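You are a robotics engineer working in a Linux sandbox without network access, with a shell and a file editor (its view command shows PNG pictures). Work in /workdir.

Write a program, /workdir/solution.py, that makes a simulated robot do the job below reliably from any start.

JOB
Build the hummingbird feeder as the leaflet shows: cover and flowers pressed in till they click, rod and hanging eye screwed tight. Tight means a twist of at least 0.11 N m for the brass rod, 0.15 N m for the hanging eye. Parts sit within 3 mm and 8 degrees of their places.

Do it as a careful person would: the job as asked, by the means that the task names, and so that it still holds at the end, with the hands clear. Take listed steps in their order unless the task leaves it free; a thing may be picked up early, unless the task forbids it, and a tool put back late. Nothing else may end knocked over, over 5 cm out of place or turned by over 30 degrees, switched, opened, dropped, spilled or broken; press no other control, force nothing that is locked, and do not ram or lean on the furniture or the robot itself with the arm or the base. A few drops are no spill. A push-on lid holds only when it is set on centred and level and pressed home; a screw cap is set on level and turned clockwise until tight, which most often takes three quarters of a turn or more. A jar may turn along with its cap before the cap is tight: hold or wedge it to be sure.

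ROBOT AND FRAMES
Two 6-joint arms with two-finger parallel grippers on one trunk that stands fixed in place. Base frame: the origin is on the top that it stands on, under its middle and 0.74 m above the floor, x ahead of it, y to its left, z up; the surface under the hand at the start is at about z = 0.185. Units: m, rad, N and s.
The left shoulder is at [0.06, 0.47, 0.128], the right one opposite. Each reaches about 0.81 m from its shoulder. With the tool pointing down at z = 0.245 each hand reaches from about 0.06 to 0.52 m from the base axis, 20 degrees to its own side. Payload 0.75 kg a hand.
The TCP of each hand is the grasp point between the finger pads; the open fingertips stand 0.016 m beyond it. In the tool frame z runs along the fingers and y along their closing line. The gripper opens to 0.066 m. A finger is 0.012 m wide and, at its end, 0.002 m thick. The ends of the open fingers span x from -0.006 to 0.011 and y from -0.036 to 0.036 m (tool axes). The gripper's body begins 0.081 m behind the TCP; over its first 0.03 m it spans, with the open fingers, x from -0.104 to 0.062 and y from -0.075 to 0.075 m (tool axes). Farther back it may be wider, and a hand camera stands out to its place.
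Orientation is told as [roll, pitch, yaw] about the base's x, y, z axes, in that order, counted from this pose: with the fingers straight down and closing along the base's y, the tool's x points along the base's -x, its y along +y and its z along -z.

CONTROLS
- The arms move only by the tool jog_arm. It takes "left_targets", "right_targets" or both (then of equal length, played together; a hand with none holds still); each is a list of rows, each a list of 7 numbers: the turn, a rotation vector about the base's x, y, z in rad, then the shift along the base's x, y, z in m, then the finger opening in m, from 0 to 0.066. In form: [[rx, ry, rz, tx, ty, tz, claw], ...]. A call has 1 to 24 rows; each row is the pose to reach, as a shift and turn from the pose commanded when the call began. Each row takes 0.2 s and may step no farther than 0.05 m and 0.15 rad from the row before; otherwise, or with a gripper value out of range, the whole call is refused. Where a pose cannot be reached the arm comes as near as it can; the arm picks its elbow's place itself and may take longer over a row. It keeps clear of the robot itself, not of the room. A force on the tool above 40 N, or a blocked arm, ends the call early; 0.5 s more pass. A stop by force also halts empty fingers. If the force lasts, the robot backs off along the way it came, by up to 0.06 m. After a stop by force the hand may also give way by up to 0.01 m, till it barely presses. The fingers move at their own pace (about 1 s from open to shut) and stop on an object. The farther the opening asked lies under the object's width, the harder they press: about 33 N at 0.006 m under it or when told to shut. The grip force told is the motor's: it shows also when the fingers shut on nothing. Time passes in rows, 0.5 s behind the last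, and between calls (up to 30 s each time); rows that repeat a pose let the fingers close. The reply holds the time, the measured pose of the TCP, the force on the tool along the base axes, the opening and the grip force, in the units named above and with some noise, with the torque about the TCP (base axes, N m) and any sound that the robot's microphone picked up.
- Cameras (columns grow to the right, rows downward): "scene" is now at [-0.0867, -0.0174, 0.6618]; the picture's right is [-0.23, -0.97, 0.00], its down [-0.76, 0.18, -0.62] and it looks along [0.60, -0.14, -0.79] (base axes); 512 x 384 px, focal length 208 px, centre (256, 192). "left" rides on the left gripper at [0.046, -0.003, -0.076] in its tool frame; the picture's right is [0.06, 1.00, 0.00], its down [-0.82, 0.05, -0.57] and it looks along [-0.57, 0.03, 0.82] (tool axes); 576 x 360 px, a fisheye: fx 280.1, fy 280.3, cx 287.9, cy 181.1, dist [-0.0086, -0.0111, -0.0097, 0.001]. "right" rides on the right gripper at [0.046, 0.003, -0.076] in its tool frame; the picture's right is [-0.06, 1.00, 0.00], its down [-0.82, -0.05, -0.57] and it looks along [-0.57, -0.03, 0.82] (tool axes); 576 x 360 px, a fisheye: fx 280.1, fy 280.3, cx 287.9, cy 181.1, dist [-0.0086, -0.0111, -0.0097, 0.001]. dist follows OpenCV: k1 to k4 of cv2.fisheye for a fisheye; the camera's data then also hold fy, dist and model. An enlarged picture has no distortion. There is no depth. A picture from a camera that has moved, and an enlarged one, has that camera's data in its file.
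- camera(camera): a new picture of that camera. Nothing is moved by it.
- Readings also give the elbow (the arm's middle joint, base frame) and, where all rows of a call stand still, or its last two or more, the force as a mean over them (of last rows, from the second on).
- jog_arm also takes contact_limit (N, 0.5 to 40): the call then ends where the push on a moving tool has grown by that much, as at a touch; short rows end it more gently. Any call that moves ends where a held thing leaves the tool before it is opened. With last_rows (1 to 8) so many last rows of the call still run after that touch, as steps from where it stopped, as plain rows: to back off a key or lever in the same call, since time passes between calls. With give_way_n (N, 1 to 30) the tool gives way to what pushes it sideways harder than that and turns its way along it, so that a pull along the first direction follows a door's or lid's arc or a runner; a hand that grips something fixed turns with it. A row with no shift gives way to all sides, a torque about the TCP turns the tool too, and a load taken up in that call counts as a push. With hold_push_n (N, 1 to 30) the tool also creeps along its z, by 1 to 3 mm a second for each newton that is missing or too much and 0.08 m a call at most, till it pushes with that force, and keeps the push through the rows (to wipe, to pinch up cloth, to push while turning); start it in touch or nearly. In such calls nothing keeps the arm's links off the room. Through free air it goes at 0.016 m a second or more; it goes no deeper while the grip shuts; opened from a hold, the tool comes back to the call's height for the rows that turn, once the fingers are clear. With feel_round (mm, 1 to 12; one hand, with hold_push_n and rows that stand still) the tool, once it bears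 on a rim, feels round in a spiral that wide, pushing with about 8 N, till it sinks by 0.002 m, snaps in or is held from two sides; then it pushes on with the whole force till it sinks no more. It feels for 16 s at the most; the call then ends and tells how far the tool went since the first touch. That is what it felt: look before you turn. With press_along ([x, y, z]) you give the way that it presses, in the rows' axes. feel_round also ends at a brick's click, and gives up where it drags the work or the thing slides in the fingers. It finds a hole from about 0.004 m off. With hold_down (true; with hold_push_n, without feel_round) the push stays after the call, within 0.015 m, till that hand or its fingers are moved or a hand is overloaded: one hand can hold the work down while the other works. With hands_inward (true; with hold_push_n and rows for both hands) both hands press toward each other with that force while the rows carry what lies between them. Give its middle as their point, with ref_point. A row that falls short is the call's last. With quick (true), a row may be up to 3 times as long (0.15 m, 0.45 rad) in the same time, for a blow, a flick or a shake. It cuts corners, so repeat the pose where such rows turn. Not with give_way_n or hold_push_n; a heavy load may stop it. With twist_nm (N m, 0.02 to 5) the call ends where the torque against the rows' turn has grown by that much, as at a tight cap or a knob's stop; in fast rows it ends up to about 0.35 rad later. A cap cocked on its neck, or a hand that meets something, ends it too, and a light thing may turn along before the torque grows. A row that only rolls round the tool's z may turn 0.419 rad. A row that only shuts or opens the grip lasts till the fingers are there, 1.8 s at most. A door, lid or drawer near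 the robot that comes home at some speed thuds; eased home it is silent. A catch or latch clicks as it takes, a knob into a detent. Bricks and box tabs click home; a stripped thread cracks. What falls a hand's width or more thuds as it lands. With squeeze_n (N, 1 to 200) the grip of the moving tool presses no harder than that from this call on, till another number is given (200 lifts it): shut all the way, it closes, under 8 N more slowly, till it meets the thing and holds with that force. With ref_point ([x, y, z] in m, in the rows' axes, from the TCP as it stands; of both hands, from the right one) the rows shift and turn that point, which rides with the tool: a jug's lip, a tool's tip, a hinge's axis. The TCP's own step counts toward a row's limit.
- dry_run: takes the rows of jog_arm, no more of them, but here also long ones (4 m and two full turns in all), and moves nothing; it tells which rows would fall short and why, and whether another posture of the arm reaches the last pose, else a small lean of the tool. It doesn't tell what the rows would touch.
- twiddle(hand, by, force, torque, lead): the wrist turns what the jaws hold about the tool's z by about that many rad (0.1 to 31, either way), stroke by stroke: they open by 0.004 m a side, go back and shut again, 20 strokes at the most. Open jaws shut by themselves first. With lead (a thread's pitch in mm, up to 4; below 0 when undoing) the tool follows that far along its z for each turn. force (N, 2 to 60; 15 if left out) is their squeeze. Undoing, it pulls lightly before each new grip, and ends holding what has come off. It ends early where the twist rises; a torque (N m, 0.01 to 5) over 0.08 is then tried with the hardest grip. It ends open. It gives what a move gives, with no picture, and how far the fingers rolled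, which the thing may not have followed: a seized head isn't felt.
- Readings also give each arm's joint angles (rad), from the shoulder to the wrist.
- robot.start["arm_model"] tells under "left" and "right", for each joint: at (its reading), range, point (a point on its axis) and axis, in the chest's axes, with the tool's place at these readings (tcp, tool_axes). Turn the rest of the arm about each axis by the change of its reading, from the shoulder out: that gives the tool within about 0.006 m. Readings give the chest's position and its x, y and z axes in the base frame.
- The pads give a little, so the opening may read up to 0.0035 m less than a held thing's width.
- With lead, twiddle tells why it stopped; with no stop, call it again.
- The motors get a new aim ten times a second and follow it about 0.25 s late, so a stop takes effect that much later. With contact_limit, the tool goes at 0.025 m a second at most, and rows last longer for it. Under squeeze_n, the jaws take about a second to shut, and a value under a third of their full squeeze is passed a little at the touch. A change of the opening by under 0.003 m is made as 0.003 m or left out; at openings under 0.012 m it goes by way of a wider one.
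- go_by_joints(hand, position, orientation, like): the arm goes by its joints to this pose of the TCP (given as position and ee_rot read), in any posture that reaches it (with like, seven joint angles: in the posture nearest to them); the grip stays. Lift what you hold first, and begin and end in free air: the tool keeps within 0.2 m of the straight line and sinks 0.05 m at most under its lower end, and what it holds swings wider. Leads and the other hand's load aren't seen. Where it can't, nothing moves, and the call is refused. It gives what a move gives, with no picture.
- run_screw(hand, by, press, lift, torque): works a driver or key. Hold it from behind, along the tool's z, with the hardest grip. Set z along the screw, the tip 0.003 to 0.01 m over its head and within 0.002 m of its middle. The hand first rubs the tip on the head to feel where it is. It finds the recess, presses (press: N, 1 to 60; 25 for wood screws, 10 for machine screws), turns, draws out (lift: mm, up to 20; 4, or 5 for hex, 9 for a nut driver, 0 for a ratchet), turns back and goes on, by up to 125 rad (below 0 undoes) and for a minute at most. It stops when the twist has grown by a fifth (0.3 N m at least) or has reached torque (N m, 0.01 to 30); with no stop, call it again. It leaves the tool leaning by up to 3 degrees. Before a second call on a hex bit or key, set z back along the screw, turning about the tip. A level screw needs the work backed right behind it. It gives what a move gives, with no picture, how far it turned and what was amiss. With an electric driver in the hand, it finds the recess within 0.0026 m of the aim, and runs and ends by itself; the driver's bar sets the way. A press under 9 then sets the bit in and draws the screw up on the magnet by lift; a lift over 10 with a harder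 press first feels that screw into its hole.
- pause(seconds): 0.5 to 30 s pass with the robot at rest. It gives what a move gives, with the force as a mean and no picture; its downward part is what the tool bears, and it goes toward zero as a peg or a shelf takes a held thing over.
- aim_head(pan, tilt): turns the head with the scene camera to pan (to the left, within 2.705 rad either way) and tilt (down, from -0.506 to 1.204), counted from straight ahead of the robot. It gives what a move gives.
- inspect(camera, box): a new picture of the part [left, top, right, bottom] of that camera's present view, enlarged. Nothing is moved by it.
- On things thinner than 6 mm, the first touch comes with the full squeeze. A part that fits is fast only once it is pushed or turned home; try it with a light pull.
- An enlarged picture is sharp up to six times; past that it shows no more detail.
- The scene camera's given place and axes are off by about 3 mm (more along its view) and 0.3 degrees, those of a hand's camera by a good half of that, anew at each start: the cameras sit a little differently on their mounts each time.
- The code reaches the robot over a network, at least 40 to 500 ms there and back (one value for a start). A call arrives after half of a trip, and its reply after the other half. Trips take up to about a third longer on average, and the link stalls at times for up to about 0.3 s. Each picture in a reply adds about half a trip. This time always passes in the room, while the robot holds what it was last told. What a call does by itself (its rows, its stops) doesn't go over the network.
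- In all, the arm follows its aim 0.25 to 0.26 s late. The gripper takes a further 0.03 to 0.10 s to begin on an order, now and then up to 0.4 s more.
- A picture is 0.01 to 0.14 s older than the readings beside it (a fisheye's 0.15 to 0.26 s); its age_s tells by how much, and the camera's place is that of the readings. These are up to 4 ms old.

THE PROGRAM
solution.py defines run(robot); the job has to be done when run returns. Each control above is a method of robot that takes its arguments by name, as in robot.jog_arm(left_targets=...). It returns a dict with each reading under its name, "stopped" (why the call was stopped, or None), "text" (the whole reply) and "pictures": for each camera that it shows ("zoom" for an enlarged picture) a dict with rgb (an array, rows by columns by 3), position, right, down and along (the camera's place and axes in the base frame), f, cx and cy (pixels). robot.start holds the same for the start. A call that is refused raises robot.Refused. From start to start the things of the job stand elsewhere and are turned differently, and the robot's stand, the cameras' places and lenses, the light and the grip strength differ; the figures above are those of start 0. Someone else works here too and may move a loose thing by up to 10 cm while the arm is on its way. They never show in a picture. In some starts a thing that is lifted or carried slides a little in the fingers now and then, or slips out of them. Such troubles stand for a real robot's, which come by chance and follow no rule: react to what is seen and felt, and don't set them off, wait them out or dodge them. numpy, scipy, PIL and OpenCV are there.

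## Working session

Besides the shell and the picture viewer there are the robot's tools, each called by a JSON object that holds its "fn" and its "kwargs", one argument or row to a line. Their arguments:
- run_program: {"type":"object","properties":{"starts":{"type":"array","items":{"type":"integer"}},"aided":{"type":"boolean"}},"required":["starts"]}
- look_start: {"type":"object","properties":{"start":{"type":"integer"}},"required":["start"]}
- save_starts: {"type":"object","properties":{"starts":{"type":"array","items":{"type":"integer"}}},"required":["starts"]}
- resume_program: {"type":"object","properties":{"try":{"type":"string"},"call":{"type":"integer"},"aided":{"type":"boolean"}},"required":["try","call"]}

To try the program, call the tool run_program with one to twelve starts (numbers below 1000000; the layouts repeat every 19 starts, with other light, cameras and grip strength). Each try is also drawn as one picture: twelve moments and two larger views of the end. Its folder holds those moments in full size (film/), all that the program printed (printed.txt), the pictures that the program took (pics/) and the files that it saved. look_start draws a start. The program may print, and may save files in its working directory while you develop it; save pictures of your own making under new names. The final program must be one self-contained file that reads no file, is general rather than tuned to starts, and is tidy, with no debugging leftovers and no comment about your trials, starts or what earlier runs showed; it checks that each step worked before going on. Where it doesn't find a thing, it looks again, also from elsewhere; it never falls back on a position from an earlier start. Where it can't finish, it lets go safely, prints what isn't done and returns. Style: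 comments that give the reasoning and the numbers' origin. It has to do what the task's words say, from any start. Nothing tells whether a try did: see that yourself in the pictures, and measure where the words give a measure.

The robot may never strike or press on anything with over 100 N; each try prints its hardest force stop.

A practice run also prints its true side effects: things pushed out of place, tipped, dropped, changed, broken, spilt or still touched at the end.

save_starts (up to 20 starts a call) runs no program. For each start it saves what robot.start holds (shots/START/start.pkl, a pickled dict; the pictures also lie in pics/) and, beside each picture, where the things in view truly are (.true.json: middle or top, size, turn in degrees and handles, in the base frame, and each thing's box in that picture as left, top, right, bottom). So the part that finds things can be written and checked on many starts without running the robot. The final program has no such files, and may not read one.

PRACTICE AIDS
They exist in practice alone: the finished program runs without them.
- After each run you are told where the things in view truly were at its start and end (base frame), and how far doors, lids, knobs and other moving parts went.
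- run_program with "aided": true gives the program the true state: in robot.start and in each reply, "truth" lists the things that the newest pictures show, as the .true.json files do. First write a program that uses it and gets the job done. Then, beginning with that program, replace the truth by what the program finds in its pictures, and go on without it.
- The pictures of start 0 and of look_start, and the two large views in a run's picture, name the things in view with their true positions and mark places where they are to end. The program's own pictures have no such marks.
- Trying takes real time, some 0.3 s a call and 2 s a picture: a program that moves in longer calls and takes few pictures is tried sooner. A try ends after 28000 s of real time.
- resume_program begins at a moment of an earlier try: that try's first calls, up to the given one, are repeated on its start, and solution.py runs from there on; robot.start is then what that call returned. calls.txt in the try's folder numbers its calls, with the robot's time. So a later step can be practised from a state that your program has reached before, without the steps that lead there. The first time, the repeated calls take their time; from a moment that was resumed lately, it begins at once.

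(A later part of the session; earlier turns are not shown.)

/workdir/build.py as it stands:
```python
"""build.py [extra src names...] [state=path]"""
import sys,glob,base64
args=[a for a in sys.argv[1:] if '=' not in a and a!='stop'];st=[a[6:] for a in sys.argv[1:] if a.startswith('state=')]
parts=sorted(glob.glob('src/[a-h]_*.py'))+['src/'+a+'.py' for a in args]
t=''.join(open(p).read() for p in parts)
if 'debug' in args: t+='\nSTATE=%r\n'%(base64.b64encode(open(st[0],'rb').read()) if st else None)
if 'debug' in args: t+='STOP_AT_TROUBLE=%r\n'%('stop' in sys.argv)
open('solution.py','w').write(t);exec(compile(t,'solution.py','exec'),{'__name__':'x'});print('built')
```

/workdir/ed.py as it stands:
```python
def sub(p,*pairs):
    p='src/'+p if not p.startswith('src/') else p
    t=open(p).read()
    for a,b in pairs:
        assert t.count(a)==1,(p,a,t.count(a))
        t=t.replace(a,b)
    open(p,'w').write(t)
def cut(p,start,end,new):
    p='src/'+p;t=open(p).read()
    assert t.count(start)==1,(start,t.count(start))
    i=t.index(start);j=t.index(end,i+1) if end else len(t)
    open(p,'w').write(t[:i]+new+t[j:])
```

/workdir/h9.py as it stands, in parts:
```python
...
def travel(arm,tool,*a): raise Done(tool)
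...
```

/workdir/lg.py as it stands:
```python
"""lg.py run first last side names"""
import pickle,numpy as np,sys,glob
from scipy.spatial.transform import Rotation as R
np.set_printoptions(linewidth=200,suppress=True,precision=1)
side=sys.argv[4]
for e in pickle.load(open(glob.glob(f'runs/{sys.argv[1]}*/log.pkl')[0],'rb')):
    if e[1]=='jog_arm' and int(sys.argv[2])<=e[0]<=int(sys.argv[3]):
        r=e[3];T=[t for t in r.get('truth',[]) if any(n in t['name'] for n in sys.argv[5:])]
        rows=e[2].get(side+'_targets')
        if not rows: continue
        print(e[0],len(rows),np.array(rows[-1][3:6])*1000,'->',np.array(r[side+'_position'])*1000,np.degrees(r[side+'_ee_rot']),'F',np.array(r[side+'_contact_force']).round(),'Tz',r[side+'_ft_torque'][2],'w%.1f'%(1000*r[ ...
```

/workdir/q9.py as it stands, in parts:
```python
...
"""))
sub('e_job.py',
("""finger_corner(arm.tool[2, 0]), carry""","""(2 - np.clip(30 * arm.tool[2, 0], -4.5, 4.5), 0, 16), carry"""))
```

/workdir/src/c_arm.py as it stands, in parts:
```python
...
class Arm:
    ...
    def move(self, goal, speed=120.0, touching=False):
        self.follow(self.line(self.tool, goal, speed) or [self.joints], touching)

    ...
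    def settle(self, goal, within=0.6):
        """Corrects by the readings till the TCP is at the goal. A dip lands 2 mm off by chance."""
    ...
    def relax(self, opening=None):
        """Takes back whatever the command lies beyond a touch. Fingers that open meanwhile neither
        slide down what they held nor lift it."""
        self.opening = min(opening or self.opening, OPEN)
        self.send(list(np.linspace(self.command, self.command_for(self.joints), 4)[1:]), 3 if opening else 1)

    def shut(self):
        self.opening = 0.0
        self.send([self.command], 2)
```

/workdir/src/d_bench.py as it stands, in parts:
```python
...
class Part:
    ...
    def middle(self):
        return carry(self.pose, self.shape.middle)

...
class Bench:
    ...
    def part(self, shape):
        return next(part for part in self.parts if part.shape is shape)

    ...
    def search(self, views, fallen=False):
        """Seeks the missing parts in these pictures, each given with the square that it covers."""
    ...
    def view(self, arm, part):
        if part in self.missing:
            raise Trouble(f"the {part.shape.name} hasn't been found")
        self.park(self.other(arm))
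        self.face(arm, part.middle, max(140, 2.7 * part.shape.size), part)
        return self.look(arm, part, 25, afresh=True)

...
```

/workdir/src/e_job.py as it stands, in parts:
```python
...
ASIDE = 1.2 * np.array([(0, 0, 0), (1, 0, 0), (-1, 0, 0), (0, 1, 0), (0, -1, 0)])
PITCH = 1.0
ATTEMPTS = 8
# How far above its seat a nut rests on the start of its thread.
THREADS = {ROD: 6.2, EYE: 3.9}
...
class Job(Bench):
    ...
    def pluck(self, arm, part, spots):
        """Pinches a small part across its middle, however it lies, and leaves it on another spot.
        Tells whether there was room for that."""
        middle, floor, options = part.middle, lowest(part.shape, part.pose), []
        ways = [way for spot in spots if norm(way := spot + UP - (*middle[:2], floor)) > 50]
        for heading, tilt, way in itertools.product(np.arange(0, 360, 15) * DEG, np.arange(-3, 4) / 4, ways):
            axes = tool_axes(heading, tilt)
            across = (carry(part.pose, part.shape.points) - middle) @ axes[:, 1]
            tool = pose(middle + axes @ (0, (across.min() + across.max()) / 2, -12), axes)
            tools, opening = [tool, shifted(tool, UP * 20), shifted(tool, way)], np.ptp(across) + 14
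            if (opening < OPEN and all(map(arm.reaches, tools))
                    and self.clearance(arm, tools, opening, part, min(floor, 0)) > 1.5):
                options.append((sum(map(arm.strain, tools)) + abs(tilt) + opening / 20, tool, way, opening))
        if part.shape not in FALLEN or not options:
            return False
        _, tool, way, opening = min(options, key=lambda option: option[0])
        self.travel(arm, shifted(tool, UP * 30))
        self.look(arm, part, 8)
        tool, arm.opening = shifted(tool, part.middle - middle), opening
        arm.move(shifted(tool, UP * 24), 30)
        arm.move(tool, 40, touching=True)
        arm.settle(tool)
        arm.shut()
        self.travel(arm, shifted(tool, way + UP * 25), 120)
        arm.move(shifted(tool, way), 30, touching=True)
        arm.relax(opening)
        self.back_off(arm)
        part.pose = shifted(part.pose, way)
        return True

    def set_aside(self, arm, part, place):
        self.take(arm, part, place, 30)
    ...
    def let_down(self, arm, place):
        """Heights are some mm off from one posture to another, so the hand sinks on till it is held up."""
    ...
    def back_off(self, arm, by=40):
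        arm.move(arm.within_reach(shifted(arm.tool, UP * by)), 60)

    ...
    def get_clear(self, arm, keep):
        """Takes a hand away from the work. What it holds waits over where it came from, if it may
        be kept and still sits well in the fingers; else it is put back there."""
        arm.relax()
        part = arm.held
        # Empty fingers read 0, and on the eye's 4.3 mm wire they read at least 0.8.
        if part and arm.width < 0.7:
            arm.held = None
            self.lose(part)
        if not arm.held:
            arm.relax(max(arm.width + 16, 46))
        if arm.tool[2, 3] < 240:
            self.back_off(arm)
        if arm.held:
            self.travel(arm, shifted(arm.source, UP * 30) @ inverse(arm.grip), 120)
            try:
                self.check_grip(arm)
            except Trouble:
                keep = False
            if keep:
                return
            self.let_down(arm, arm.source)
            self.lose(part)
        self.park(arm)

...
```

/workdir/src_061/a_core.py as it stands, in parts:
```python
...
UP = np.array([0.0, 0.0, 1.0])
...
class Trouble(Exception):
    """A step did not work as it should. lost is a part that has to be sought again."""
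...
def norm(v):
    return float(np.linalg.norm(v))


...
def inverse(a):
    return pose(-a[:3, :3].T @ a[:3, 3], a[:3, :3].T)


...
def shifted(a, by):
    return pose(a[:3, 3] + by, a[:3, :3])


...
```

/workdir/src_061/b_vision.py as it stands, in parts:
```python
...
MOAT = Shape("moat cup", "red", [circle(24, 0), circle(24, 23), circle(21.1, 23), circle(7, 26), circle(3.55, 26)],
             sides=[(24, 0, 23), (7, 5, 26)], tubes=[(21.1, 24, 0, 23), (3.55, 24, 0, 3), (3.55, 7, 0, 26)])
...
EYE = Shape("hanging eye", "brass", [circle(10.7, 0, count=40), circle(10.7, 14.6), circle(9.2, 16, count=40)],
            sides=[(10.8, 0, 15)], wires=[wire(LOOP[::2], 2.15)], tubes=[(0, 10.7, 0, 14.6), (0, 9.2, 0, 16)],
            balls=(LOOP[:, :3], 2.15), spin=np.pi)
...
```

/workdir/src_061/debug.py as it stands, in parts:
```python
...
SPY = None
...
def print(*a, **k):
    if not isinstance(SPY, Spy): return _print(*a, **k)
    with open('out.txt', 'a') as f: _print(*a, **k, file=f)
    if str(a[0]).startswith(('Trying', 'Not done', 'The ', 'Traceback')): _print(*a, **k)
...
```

View /workdir/tmp/a.png

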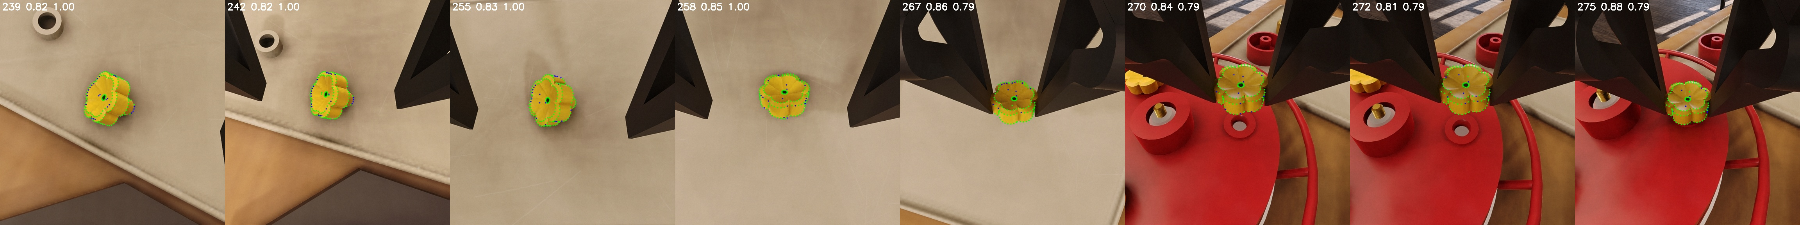

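```bash
cd /workdir && python3 - <<'E'
from ed import *
sub('e_job.py',
("""        arm.settle(tool)
        arm.shut()
        self.travel(arm, shifted(tool, way + UP * 25), 120)
        arm.move(shifted(tool, way), 30, touching=True)
        arm.relax(opening)
        self.back_off(arm)
        part.pose = shifted(part.pose, way)
        return True
""","""        arm.settle(tool)
        arm.grip, arm.source = inverse(arm.tool) @ part.pose, part.pose
        arm.shut()
        if arm.width < EMPTY:
            raise Trouble(f"the fingers didn't shut on the {part.shape.name}", part)
        arm.held = part
        self.travel(arm, shifted(tool, way + UP * 25), 120)
        self.let_down(arm, shifted(part.pose, way))
        return True
"""),
("""        # Empty fingers read 0, and on the eye's 4.3 mm wire they read at least 0.8.
        if part and arm.width < 0.7:""","""        if part and arm.width < EMPTY:"""),
("""PITCH = 1.0
""","""PITCH = 1.0
EMPTY = 0.7  # Empty fingers read 0, and on the eye's 4.3 mm wire they read at least 0.8.
"""),
("norm(way := spot + UP - (*middle[:2], floor))","norm(way := spot - (*middle[:2], floor))"))
E
cat > src/t16.py <<'E'

# practice only: every small part is first moved by the crude pinch
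_take, PLUCKED = Job.take, set()
def take(self, arm, part, seat, rise):
    if part.shape in (EYE, MOAT) and part.shape not in PLUCKED and not arm.held:
        PLUCKED.add(part.shape); self.view(arm, part)
        ok = self.pluck(arm, part, [np.array([190., -290, 5]) if part.shape is MOAT and 0 else np.array([200., -155 if part.shape is EYE else -225, 5 ]) + (0, 0, 0)] if part.shape is EYE else [np.array([235., -90, 0])])
        print('!! pluck', part.shape.name, ok, part.place, 'call', SPY.n)
    return _take(self, arm, part, seat, rise)
Job.take = take
E
python3 build.py debug full t13 t16 state=tmp/state213.bin
```

```text
built
```

```bash
cd /workdir && python3 - <<'E'
import re
s=open('src/t16.py').read()
s=re.sub(r"ok = self.pluck\(.*","ok = self.pluck(arm, part, [np.array([165., -30, 0])])",s)
open('src/t16.py','w').write(s)
E
python3 build.py debug full t13 t16 state=tmp/state213.bin
```

```text
built
```

{"fn": "resume_program", "kwargs": {
  "try": "061_start213",
  "call": 190,
  "aided": true
}}

```text
start 213: the program ran to its end; ended at 830 s after 221 calls; force stops 7, the hardest at 66 N; side effects: hum rod is still touched; picture: runs/069_start213/film.png
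truly, at the start (base frame, m): nectar basin middle [0.172, 0.009, 0.033], turned -4.0 degrees; perch ring middle [0.018, -0.215, 0.02], turned 91.0 degrees; ant moat cup middle [0.182, -0.151, 0.018], turned 91.0 degrees; feeder cover middle [0.027, 0.245, 0.02], turned 91.0 degrees; flower port middle [0.188, 0.188, 0.019], turned 91.0 degrees; flower port middle [0.187, 0.248, 0.019], turned 91.0 degrees; flower port middle [0.214, 0.341, 0.017], turned 87.0 degrees; brass rod middle [0.187, -0.223, 0.057], turned 91.0 degrees; hanging eye middle [0.188, -0.283, 0.029], turned 91.0 degrees; perch tray middle [0.068, -0.213, 0.007], turned 91.0 degrees; flower tray middle [0.067, 0.245, 0.009], turned 91.0 degrees
truly, at the end (base frame, m): nectar basin middle [0.191, -0.212, 0.076], turned 66.0 degrees; perch ring middle [0.19, -0.212, 0.065], turned 102.0 degrees; ant moat cup middle [0.201, -0.142, 0.018], turned 78.0 degrees; feeder cover middle [0.192, -0.21, 0.087], turned 139.0 degrees; flower port middle [0.223, -0.174, 0.08], turned 139.0 degrees; flower port middle [0.145, -0.201, 0.09], turned 139.0 degrees; flower port middle [0.208, -0.255, 0.093], turned 33.0 degrees; brass rod middle [0.198, -0.2, 0.158], turned 76.0 degrees; perch tray middle [0.071, -0.214, 0.007], turned 91.0 degrees; flower tray middle [0.067, 0.246, 0.009], turned 91.0 degrees
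Trying to set the rod on: the right arm was stopped: stopped in row 4 (right hand): the held thing left the tool; the commanded pose is now the measured one.
Trying to set the rod on: the cover isn't where it should be.
Trying to set the rod on: the right arm was stopped: stopped in row 7 (right hand): the force on the tool passed its limit at 66 N (the readings are from after the stop); the commanded pose is now the measured one.
Trying to set the rod on: the right arm was stopped: stopped in row 4 (right hand): the force on the tool passed its limit at 48 N (the readings are from after the stop); the commanded pose is now the measured one.
Trying to set the rod on: the right arm was stopped: stopped in row 5 (right hand): the force on the tool passed its limit at 49 N (the readings are from after the stop); the commanded pose is now the measured one.
Trying to set the rod on: the right arm was stopped: stopped in row 5 (right hand): the force on the tool passed its limit at 62 N (the readings are from after the stop); the commanded pose is now the measured one.
Trying to set the rod on: the right arm was stopped: stopped in row 4 (right hand): the force on the tool passed its limit at 50 N (the readings are from after the stop); the commanded pose is now the measured one.
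Trying to set the rod on: the right arm was stopped: stopped in row 4 (right hand): the force on the tool passed its limit at 50 N (the readings are from after the stop); the commanded pose is now the measured one.
The right hand can't get clear: the right arm was stopped: stopped in row 5 (right hand): the force on the tool passed its limit at 49 N (the readings are from after the stop); the commanded pose is now the measured one.
Not done: set the rod on; screw the rod tight; put on the moat cup; set the eye on; screw the eye tight.
```

```bash
cd /workdir && sed -n '/## 7/,$p' runs/069_start213/out.txt | cut -c1-210 | head -60; python3 lg.py 069 290 345 right cover rod | cut -c1-200
```

```text
## 7 set the rod on call 298 t 592.6
 [303] sight_of cover by right m0.59 s0.97 at [172.9   4.7  29.9] moved [3.9 3.5 3.3] [-0.   0.  -2.3]
 [303] sight_of cover by right m0.59 s0.97 at [172.9   4.7  29.8] moved [3.9 3.6 3.2] [ 0.   0.  -2.4]
 [306] sight_of cover by right m0.60 s0.69 at [170.4   5.8  29.6] moved [-2.6  1.1 -0.2] [ 0.1  0.1 -0. ]
 [306] sight_of cover by right m0.60 s0.69 at [170.4   5.8  29.7] moved [-2.6  1.1 -0.2] [ 0.1  0.1 -0. ]
   308 aim r tilt0 [170.3   6.1  62.3] [-0.1 -0.3] F [1. 3. 6.] Tz 0.06 roll 0.682 w 49.7 | 173 4 0 y-4.0 t0
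 [311] sight_of cover by right m0.74 s0.33 at [169.7   3.8  55.9] moved [-1.5 -0.2  1. ] [-0.1  0.2  0.1]
 [311] sight_of cover by right m0.73 s0.33 at [169.7   3.8  55.9] moved [-1.5 -0.2  1. ] [-0.1  0.2  0.1]
   311 grasp r tilt1 [171.2   4.7  87.5] [-0.1 -1. ] F [ -0.   2. -13.] Tz -0.01 roll 0.683 w 32.2 | 173 3 54 y70.0 t1
 [315] sight_of cover by right m0.73 s0.32 at [  20.3 -214.8   57.4] moved [ 0.  0. -0.] [-0.   0.   0.1]
 [315] sight_of cover by right m0.73 s0.32 at [  20.3 -214.8   57.4] moved [ 0.  0. -0.] [-0.   0.   0.1]
 [320] sight_of cover by right m0.71 s0.53 at [  20.6 -214.6   36.2] moved [2.3 0.8 0.3] [-0.  -0.1  0.2]
 [323] sight_of brass rod by right m0.90 s1.00 at [ 185.7 -220.6    7.3] moved [-1.3  2.4  2.3] [-0.1  0.2 -0. ]
 [326] sight_of brass rod by right m0.88 s1.00 at [ 184.7 -221.     7. ] moved [-1.  -0.4 -0.3] [-0.1  0.1 -0. ]
   330 aim r tilt1 [ 185.1 -221.1   36.9] [-0.6  0.5] F [-4. -5. -4.] Tz 0.03 roll 0.049 w 37.9 | 23 -216 6 y58.0 t0
   334 aim r tilt1 [ 184.8 -220.7   36. ] [-1.1  0.5] F [-1. -2. -2.] Tz 0.0 roll 0.045 w 37.9 | 23 -216 6 y58.0 t0
   [336] jog_arm stopped in row 4 (right hand): the held thing left the tool; the commanded pose  
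Trying to set the rod on: the right arm was stopped: stopped in row 4 (right hand): the held thing left the tool; the commanded pose is now the measured one.
!! recover None call 336
 [343] sight_of brass rod by right m0.34 s0.57 at [ 185.2 -220.7   34.7] moved [-1.5 -0.7 -2.2] [0.1 0.8 0. ]
 [343] sight_of brass rod by right m0.54 s0.76 at [ 185.7 -219.6   22.6] moved [ -1.    0.4 -14.3] [ 9.1 -4.5 -0.1]
## 7 set the rod on call 352 t 707.2
 [355] sight_of brass rod by right m0.89 s1.00 at [ 186.  -219.7    6.8] moved [-2.6  0.7  2.1] [-0.2  0.  -0. ]
 [358] sight_of brass rod by right m0.85 s1.00 at [ 184.7 -220.3    7.1] moved [-1.2 -0.6  0.3] [-0.2  0.1 -0. ]
   360 aim r tilt0 [ 185.1 -220.5   35.3] [0.1 0.3] F [0. 1. 7.] Tz -0.02 roll 0.060 w 37.9 | 23 -216 6 y58.0 t0
 [363] sight_of brass rod by right m0.89 s0.74 at [ 185.2 -219.8   35.2] moved [-0.1  0.1  1. ] [-0.   0.2 -0. ]
   363 grasp r tilt0 [ 185.8 -220.    62.3] [0. 0.] F [  1.   0. -12.] Tz -0.06 roll 0.059 w 20.9 | 187 -221 32 y89.0 t0
 [366] sight_of brass rod by right m0.86 s0.69 at [  22.4 -210.5   92.1] moved [ 0.1 -0.  -0.1] [-0.1 -0.1 -0. ]
 [366] sight_of cover by right m0.68 s0.40 at [  20.5 -214.6   36.2] moved [-0.1 -0.1  0.1] [-0.1  0.   0. ]
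   371 aim r tilt5 [  20.5 -213.1  118.6] [-1.   4.5] F [-2.  1. -3.] Tz -0.06 roll -0.021 w 20.9 | 25 -216 88 y129.0 t5 | 23 -216 6 y58.0 t0
   372 bring r tilt0 [  20.8 -214.6   99.4] [-0.3  0.1] F [  1. -11.   7.] Tz 0.02 roll -0.022 w 20.4 | 24 -216 70 y122.0 t0 | 24 -216 4 y58.0 t0
   374 twist r tilt0 [  21.1 -215.9   99.4] [-0.2  0.1] F [-1. 10. -0.] Tz 0.06 roll 0.473 w 20.4 | 25 -218 70 y94.0 t0 | 25 -218 6 y57.0 t0
 [376] sight_of cover by right m0.44 s0.48 at [  22.3 -213.8   43.8] moved [1.8 0.8 3.8] [ 1.9 -0.7 -0.9]
Trying to set the rod on: the cover isn't where it should be.
!! recover cover call 376
   [381] jog_arm stopped in row 7 (right hand): the force on the tool passed its limit at 66 N (t 
Trying to set the rod on: the right arm was stopped: stopped in row 7 (right hand): the force on the tool passed its limit at 66 N (the readings are from after the stop); the commanded pose is now the measured 
!! recover None call 381
   [386] jog_arm stopped in row 4 (right hand): the force on the tool passed its limit at 48 N (t 
Trying to set the rod on: the right arm was stopped: stopped in row 4 (right hand): the force on the tool passed its limit at 48 N (the readings are from after the stop); the commanded pose is now the measured 
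!! recover None call 386
   [391] jog_arm stopped in row 5 (right hand): the force on the tool passed its limit at 49 N (t 
Trying to set the rod on: the right arm was stopped: stopped in row 5 (right hand): the force on the tool passed its limit at 49 N (the readings are from after the stop); the commanded pose is now the measured 
!! recover None call 391
   [396] jog_arm stopped in row 5 (right hand): the force on the tool passed its limit at 62 N (t 
Trying to set the rod on: the right arm was stopped: stopped in row 5 (right hand): the force on the tool passed its limit at 62 N (the readings are from after the stop); the commanded pose is now the measured 
!! recover None call 396
   [401] jog_arm stopped in row 4 (right hand): the force on the tool passed its limit at 50 N (t 
Trying to set the rod on: the right arm was stopped: stopped in row 4 (right hand): the force on the tool passed its limit at 50 N (the readings are from after the stop); the commanded pose is now the measured 
!! recover None call 401
   [406] jog_arm stopped in row 4 (right hand): the force on the tool passed its limit at 50 N (t 
Trying to set the rod on: the right arm was stopped: stopped in row 4 (right hand): the force on the tool passed its limit at 50 N (the readings are from after the stop); the commanded pose is now the measured 
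   [411] jog_arm stopped in row 5 (right hand): the force on the tool passed its limit at 49 N (t 
The right hand can't get clear: the right arm was stopped: stopped in row 5 (right hand): the force on the tool passed its limit at 49 N (the readings are from after the stop); the commanded pose is now the mea
Not done: set the rod on; screw the rod tight; put on the moat cup; set the eye on; screw the eye tight.
301 15 [-169.7  401.9 -114.4] -> [161.1 -50.9 142.8] [-0.1 -1.4 77.1] F [ -3. -16.  -3.] Tz -0.03 w65.5 | 173 4 43 y69.0 t0 | 187 -223 57 y91.0 t0 
304 7 [ 12.6  65.  -60.1] -> [172.3   6.3  93.5] [ 0.7 -1.1 38.3] F [ -4. -17.  -2.] Tz 0.09 w65.5 | 173 4 43 y69.0 t0 | 187 -223 57 y91.0 t0 
307 3 [ -3.9  -0.4 -18.1] -> [170.4   5.7  87.3] [ 0.9 -1.1 38.2] F [1. 2. 6.] Tz 0.07 w49.7 | 173 4 43 y69.0 t0 | 187 -223 57 y91.0 t0 
308 4 [  1.2  -0.  -23.2] -> [170.8   8.2  63.4] [ 0.7 -0.8 37.8] F [1. 3. 6.] Tz 0.06 w49.7 | 173 4 43 y69.0 t0 | 187 -223 57 y91.0 t0 
309 3 [0. 0. 0.] -> [170.8   8.1  62.3] [ 0.6 -0.9 37.8] F [1. 3. 8.] Tz 0.02 w32.2 | 173 4 43 y69.0 t0 | 187 -223 57 y91.0 t0 
310 4 [ 0.4  3.4 52.1] -> [170.5   7.2  87.7] [ 0.1 -0.3 37.8] F [ -0.   2. -13.] Tz -0.01 w32.2 | 173 3 69 y70.0 t1 | 187 -223 57 y91.0 t0 
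312 24 [-153.3 -226.   110.2] -> [  17.4 -213.3  220.5] [-0.2 -1.1 99.2] F [-2. 13.  2.] Tz -0.04 w32.2 | 21 -217 202 y131.0 t0 | 187 -223 57 y91.0 t0 
313 7 [  -0.3    1.9 -140.1] -> [  19.2 -212.6   88.3] [-0.2 -1.3 99.6] F [-1.  0.  4.] Tz -0.06 w32.2 | 23 -216 70 y131.0 t0 | 187 -223 57 y91.0 t0 
316 6 [  0.2  -2.4 -30.2] -> [  18.3 -212.8   66.8] [-0.3 -1.1 99.3] F [ 1.  0. 18.] Tz 0.08 w32.2 | 23 -217 48 y131.0 t0 | 187 -223 57 y91.0 t0 
317 3 [ 1.1  0.4 -1.5] -> [  18.4 -212.7   66.8] [-0.1 -1.1 99.2] F [ -1. -13.  13.] Tz -0.01 w32.2 | 23 -216 48 y131.0 t0 | 187 -223 57 y91.0 t0 
318 6 [-0.3  2.3  9.5] -> [  18.8 -213.3   64.4] [-0.1 -0.4 99.2] F [-2.  3. -6.] Tz 0.08 w48.0 | 23 -216 48 y131.0 t0 | 187 -223 57 y91.0 t0 
319 5 [ 0.2  0.7 42.9] -> [  18.8 -213.5  103.5] [-0.1 -0.5 99.1] F [ -1.   2. -10.] Tz 0.03 w48.0 | 23 -216 48 y131.0 t0 | 187 -223 57 y91.0 t0 
321 9 [161.4 -36.5 -11.9] -> [ 178.1 -246.2  101.9] [-0.1 -1.3 62.8] F [-0. -0.  7.] Tz -0.02 w66.0 | 23 -216 48 y131.0 t0 | 187 -223 57 y91.0 t0 
324 3 [  6.   27.7 -41.7] -> [ 188.1 -220.2   67. ] [-0.1 -1.5 60.2] F [ -4. -11.   1.] Tz -0.04 w66.0 | 23 -216 48 y131.0 t0 | 187 -223 57 y91.0 t0 
327 3 [-3.  -2.3 -8. ] -> [ 184.5 -220.2   59.5] [ 0.1 -1.4 59.8] F [2. 0. 7.] Tz -0.03 w37.9 | 23 -216 48 y131.0 t0 | 187 -223 57 y91.0 t0 
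328 4 [  1.8  -0.9 -23. ] -> [ 185.5 -220.6   36.8] [ 0.1 -1.5 59.7] F [-1.  2.  8.] Tz -0.1 w37.9 | 23 -216 48 y131.0 t0 | 187 -223 57 y91.0 t0 
329 2 [1.7 4.4 6.4] -> [ 186.8 -221.1   36.5] [ 0.2 -1.5 59.8] F [-2. -2. -2.] Tz 0.07 w37.9 | 23 -216 48 y131.0 t0 | 187 -223 57 y91.0 t0 
330 2 [-0.6  0.4 -0.3] -> [ 185.7 -220.1   36.7] [ 0.8 -1.5 59.3] F [-4. -5. -4.] Tz 0.03 w37.9 | 23 -216 48 y131.0 t0 | 187 -223 57 y91.0 t0 
331 2 [-0.5 -2.6 -5.3] -> [ 185.8 -220.7   35.4] [ 0.8 -1.2 59.3] F [-5. -7.  2.] Tz -0.05 w37.9 | 23 -216 48 y131.0 t0 | 187 -223 57 y91.0 t0 
332 2 [0.  1.4 4.1] -> [ 185.9 -220.6   35.5] [ 0.8 -1.2 59.3] F [-1. -2. -2.] Tz -0.02 w37.9 | 23 -216 48 y131.0 t0 | 187 -223 57 y91.0 t0 
333 2 [-0.1  0.2  0.1] -> [ 186.  -220.4   35.6] [ 0.8 -1.2 59.3] F [ 2. -1. -2.] Tz 0.05 w37.9 | 23 -216 48 y131.0 t0 | 187 -223 57 y91.0 t0 
334 2 [-0.   0.3  0.1] -> [ 185.4 -219.8   35.8] [ 1.3 -1.2 58.9] F [-1. -2. -2.] Tz 0.0 w37.9 | 23 -216 48 y131.0 t0 | 187 -223 57 y91.0 t0 
335 3 [0. 0. 0.] -> [ 185.5 -219.6   35.9] [ 1.3 -1.2 58.9] F [-1. -2.  0.] Tz -0.01 w20.9 | 23 -216 48 y131.0 t0 | 187 -223 57 y91.0 t0 
336 4 [ 1.8  2.1 36. ] -> [ 186.3 -219.7   64.9] [ 1.2 -1.2 58.9] F [ 2. -1.  0.] Tz -0.02 w11.3 | 23 -216 48 y131.0 t0 | 188 -223 58 y90.0 t1 STOP
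339 4 [1.3 3.4 5.2] -> [ 186.  -219.2   65.1] [ 1.3 -1.3 58.9] F [ 3.  2. -0.] Tz -0.02 w11.3 | 23 -216 48 y131.0 t0 | 187 -222 58 y90.0 t1 
340 5 [ 0.5  1.5 46. ] -> [ 186.4 -217.   108.1] [ 1.5 -2.3 59. ] F [  1.   1. -11.] Tz 0.0 w11.3 | 23 -216 48 y131.0 t0 | 188 -220 101 y91.0 t1 
341 3 [ -3.6  -5.7 -54.5] -> [ 184.8 -220.7   68.6] [ 1.3 -1.  58.9] F [1. 0. 5.] Tz -0.01 w11.3 | 23 -216 48 y131.0 t0 | 187 -224 62 y90.0 t1 
344 7 [ -2.   -2.  -31.5] -> [ 187.5 -215.4   48.5] [ 1.2 -3.1 58.9] F [-1. -9. 34.] Tz 0.0 w7.0 | 23 -216 48 y131.0 t0 | 187 -221 57 y89.0 t2 
345 3 [3.1 4.4 8.4] -> [ 187.6 -215.3   48.4] [ 1.2 -3.1 58.9] F [ -5. -11.  16.] Tz 0.01 w6.7 | 23 -216 48 y131.0 t0 | 188 -221 57 y89.0 t1 
```

View /workdir/runs/069_start213/film.png

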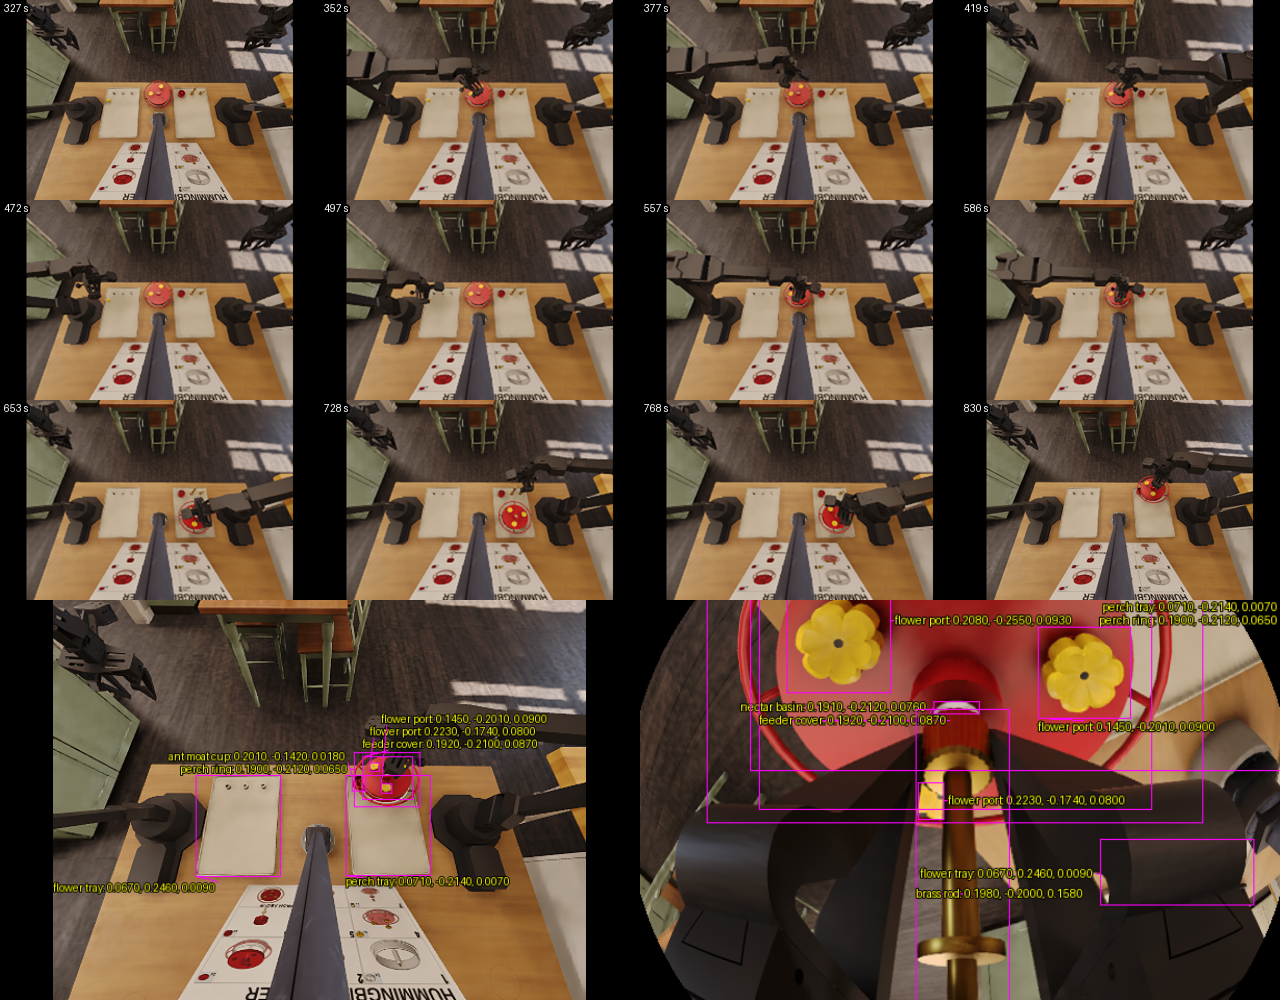

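```bash
cd /workdir
python3 - <<'E'
import glob,re
out=[]
for f in sorted(glob.glob('runs/0[4-6]*/out.txt')):
    L=open(f).read().split('\n');step=''
    for i,l in enumerate(L):
        if l.startswith('##'): step=l.split()[4] if len(l.split())>4 else ''
        if ' twist ' in l:
            s=[x for x in L[i+1:i+4] if 'sight_of cover' in x];c=[x for x in L[i+1:i+5] if 'caught=' in x]
            if s: out.append((step,float(re.search(r' m([\d.]+)',s[0]).group(1)),c[0].split()[1][7:8] if c else '?',f.split('/')[1],re.search(r'moved (.*)',s[0]).group(1)))
for k in ('rod','eye'):
    print(k,' '.join(f'{m:.2f}{c}' for s,m,c,*_ in sorted(out) if s==k))
for o in sorted(out,key=lambda o:o[1])[:6]: print(o)
E
python3 lg.py 069 372 382 right cover rod | cut -c1-200; python3 - <<'E'
import cv2,numpy as np,glob
cv2.imwrite('tmp/a.png',np.hstack([cv2.imread(f) for f in ['runs/069_start213/fit_376_cover.jpg','runs/069_start213/fit_366_cover.jpg']]))
E
```

```text
rod 0.44? 0.54T 0.55T 0.57T 0.57T 0.57T 0.58T 0.58T 0.60T 0.60T 0.60T 0.60T 0.60T 0.61T 0.62T 0.63T 0.64T 0.64T 0.64T 0.65T 0.65T 0.65T 0.67T 0.68T 0.68T 0.68T 0.68T 0.68T 0.69T 0.69T 0.69T
eye 0.48T 0.62T 0.64T 0.65F 0.66T 0.67F 0.68F 0.68F 0.68T 0.68T 0.70T 0.70T 0.70T 0.70T 0.70T 0.71F 0.71T 0.72T 0.73T 0.73T 0.73T 0.74T 0.74T 0.74T 0.75F 0.75T 0.75T 0.75T 0.75T 0.76T 0.76T 0.77F 0.77F 0.77T 0.78T 0.78T 0.78T 0.80T 0.80T 0.81F 0.81F 0.83F 0.83F 0.83T 0.84F
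('rod', 0.44, '?', '069_start213', '[1.8 0.8 3.8] [ 1.9 -0.7 -0.9]')
('eye', 0.48, 'T', '068_start213', '[-1.7  1.4  4.9] [ 0.3  0.2 -0.3]')
('rod', 0.54, 'T', '056_start197', '[1.9 1.5 3.8] [-0.1 -0.2 -0. ]')
('rod', 0.55, 'T', '046_start39', '[-1.6  2.   4. ] [-0.8 -0.2  0.3]')
('rod', 0.57, 'T', '046_start24', '[0.5 1.3 3.2] [-0.  -0.7 -0.1]')
('rod', 0.57, 'T', '051_start137', '[-0.3  3.2  4.7] [ 1.6 -0.6 -0.1]')
372 6 [ -0.4  -1.2 -26.5] -> [  20.6 -213.3   98.5] [ 0.3 -1.5 99.6] F [  1. -11.   7.] Tz 0.02 w20.4 | 24 -216 48 y132.0 t0 | 24 -216 121 y122.0 t0 
373 2 [ 0.1 -0.   0.1] -> [  20.6 -213.2   98.5] [ 0.3 -1.4 99.6] F [  0. -10.   8.] Tz -0.05 w20.4 | 24 -216 48 y132.0 t0 | 24 -216 121 y122.0 t0 
374 7 [-0.1 -2.   6.9] -> [  20.9 -214.6   98.5] [ 0.8 -1.3 71.4] F [-1. 10. -0.] Tz 0.06 w20.4 | 25 -218 48 y130.0 t0 | 25 -218 121 y94.0 t0 
375 4 [ 0.1  2.5 14.8] -> [  21.1 -214.2  106. ] [ 1.6 -2.7 71.2] F [ -1.   8. -11.] Tz 0.05 w20.4 | 25 -216 55 y130.0 t2 | 25 -218 128 y93.0 t2 
379 4 [ 2.1 -0.5 -6.3] -> [  21.5 -214.6  107.6] [ 1.5 -2.9 71.2] F [-2.  3. -3.] Tz -0.05 w20.4 | 25 -216 57 y130.0 t2 | 26 -218 129 y93.0 t2 
380 5 [-1.4 -0.2 46.8] -> [  22.1 -217.3  144.6] [ 1.4 -2.5 71.2] F [ -0.   3. -14.] Tz -0.01 w20.4 | 25 -219 94 y130.0 t1 | 26 -221 167 y93.0 t1 
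381 9 [165.2  -7.3 -93.8] -> [ 113.3 -203.1  100.5] [ 3.1 -1.8 64.9] F [1. 0. 0.] Tz -0.01 w20.6 | 114 -205 51 y123.0 t2 | 115 -207 123 y83.0 t2 STOP
```

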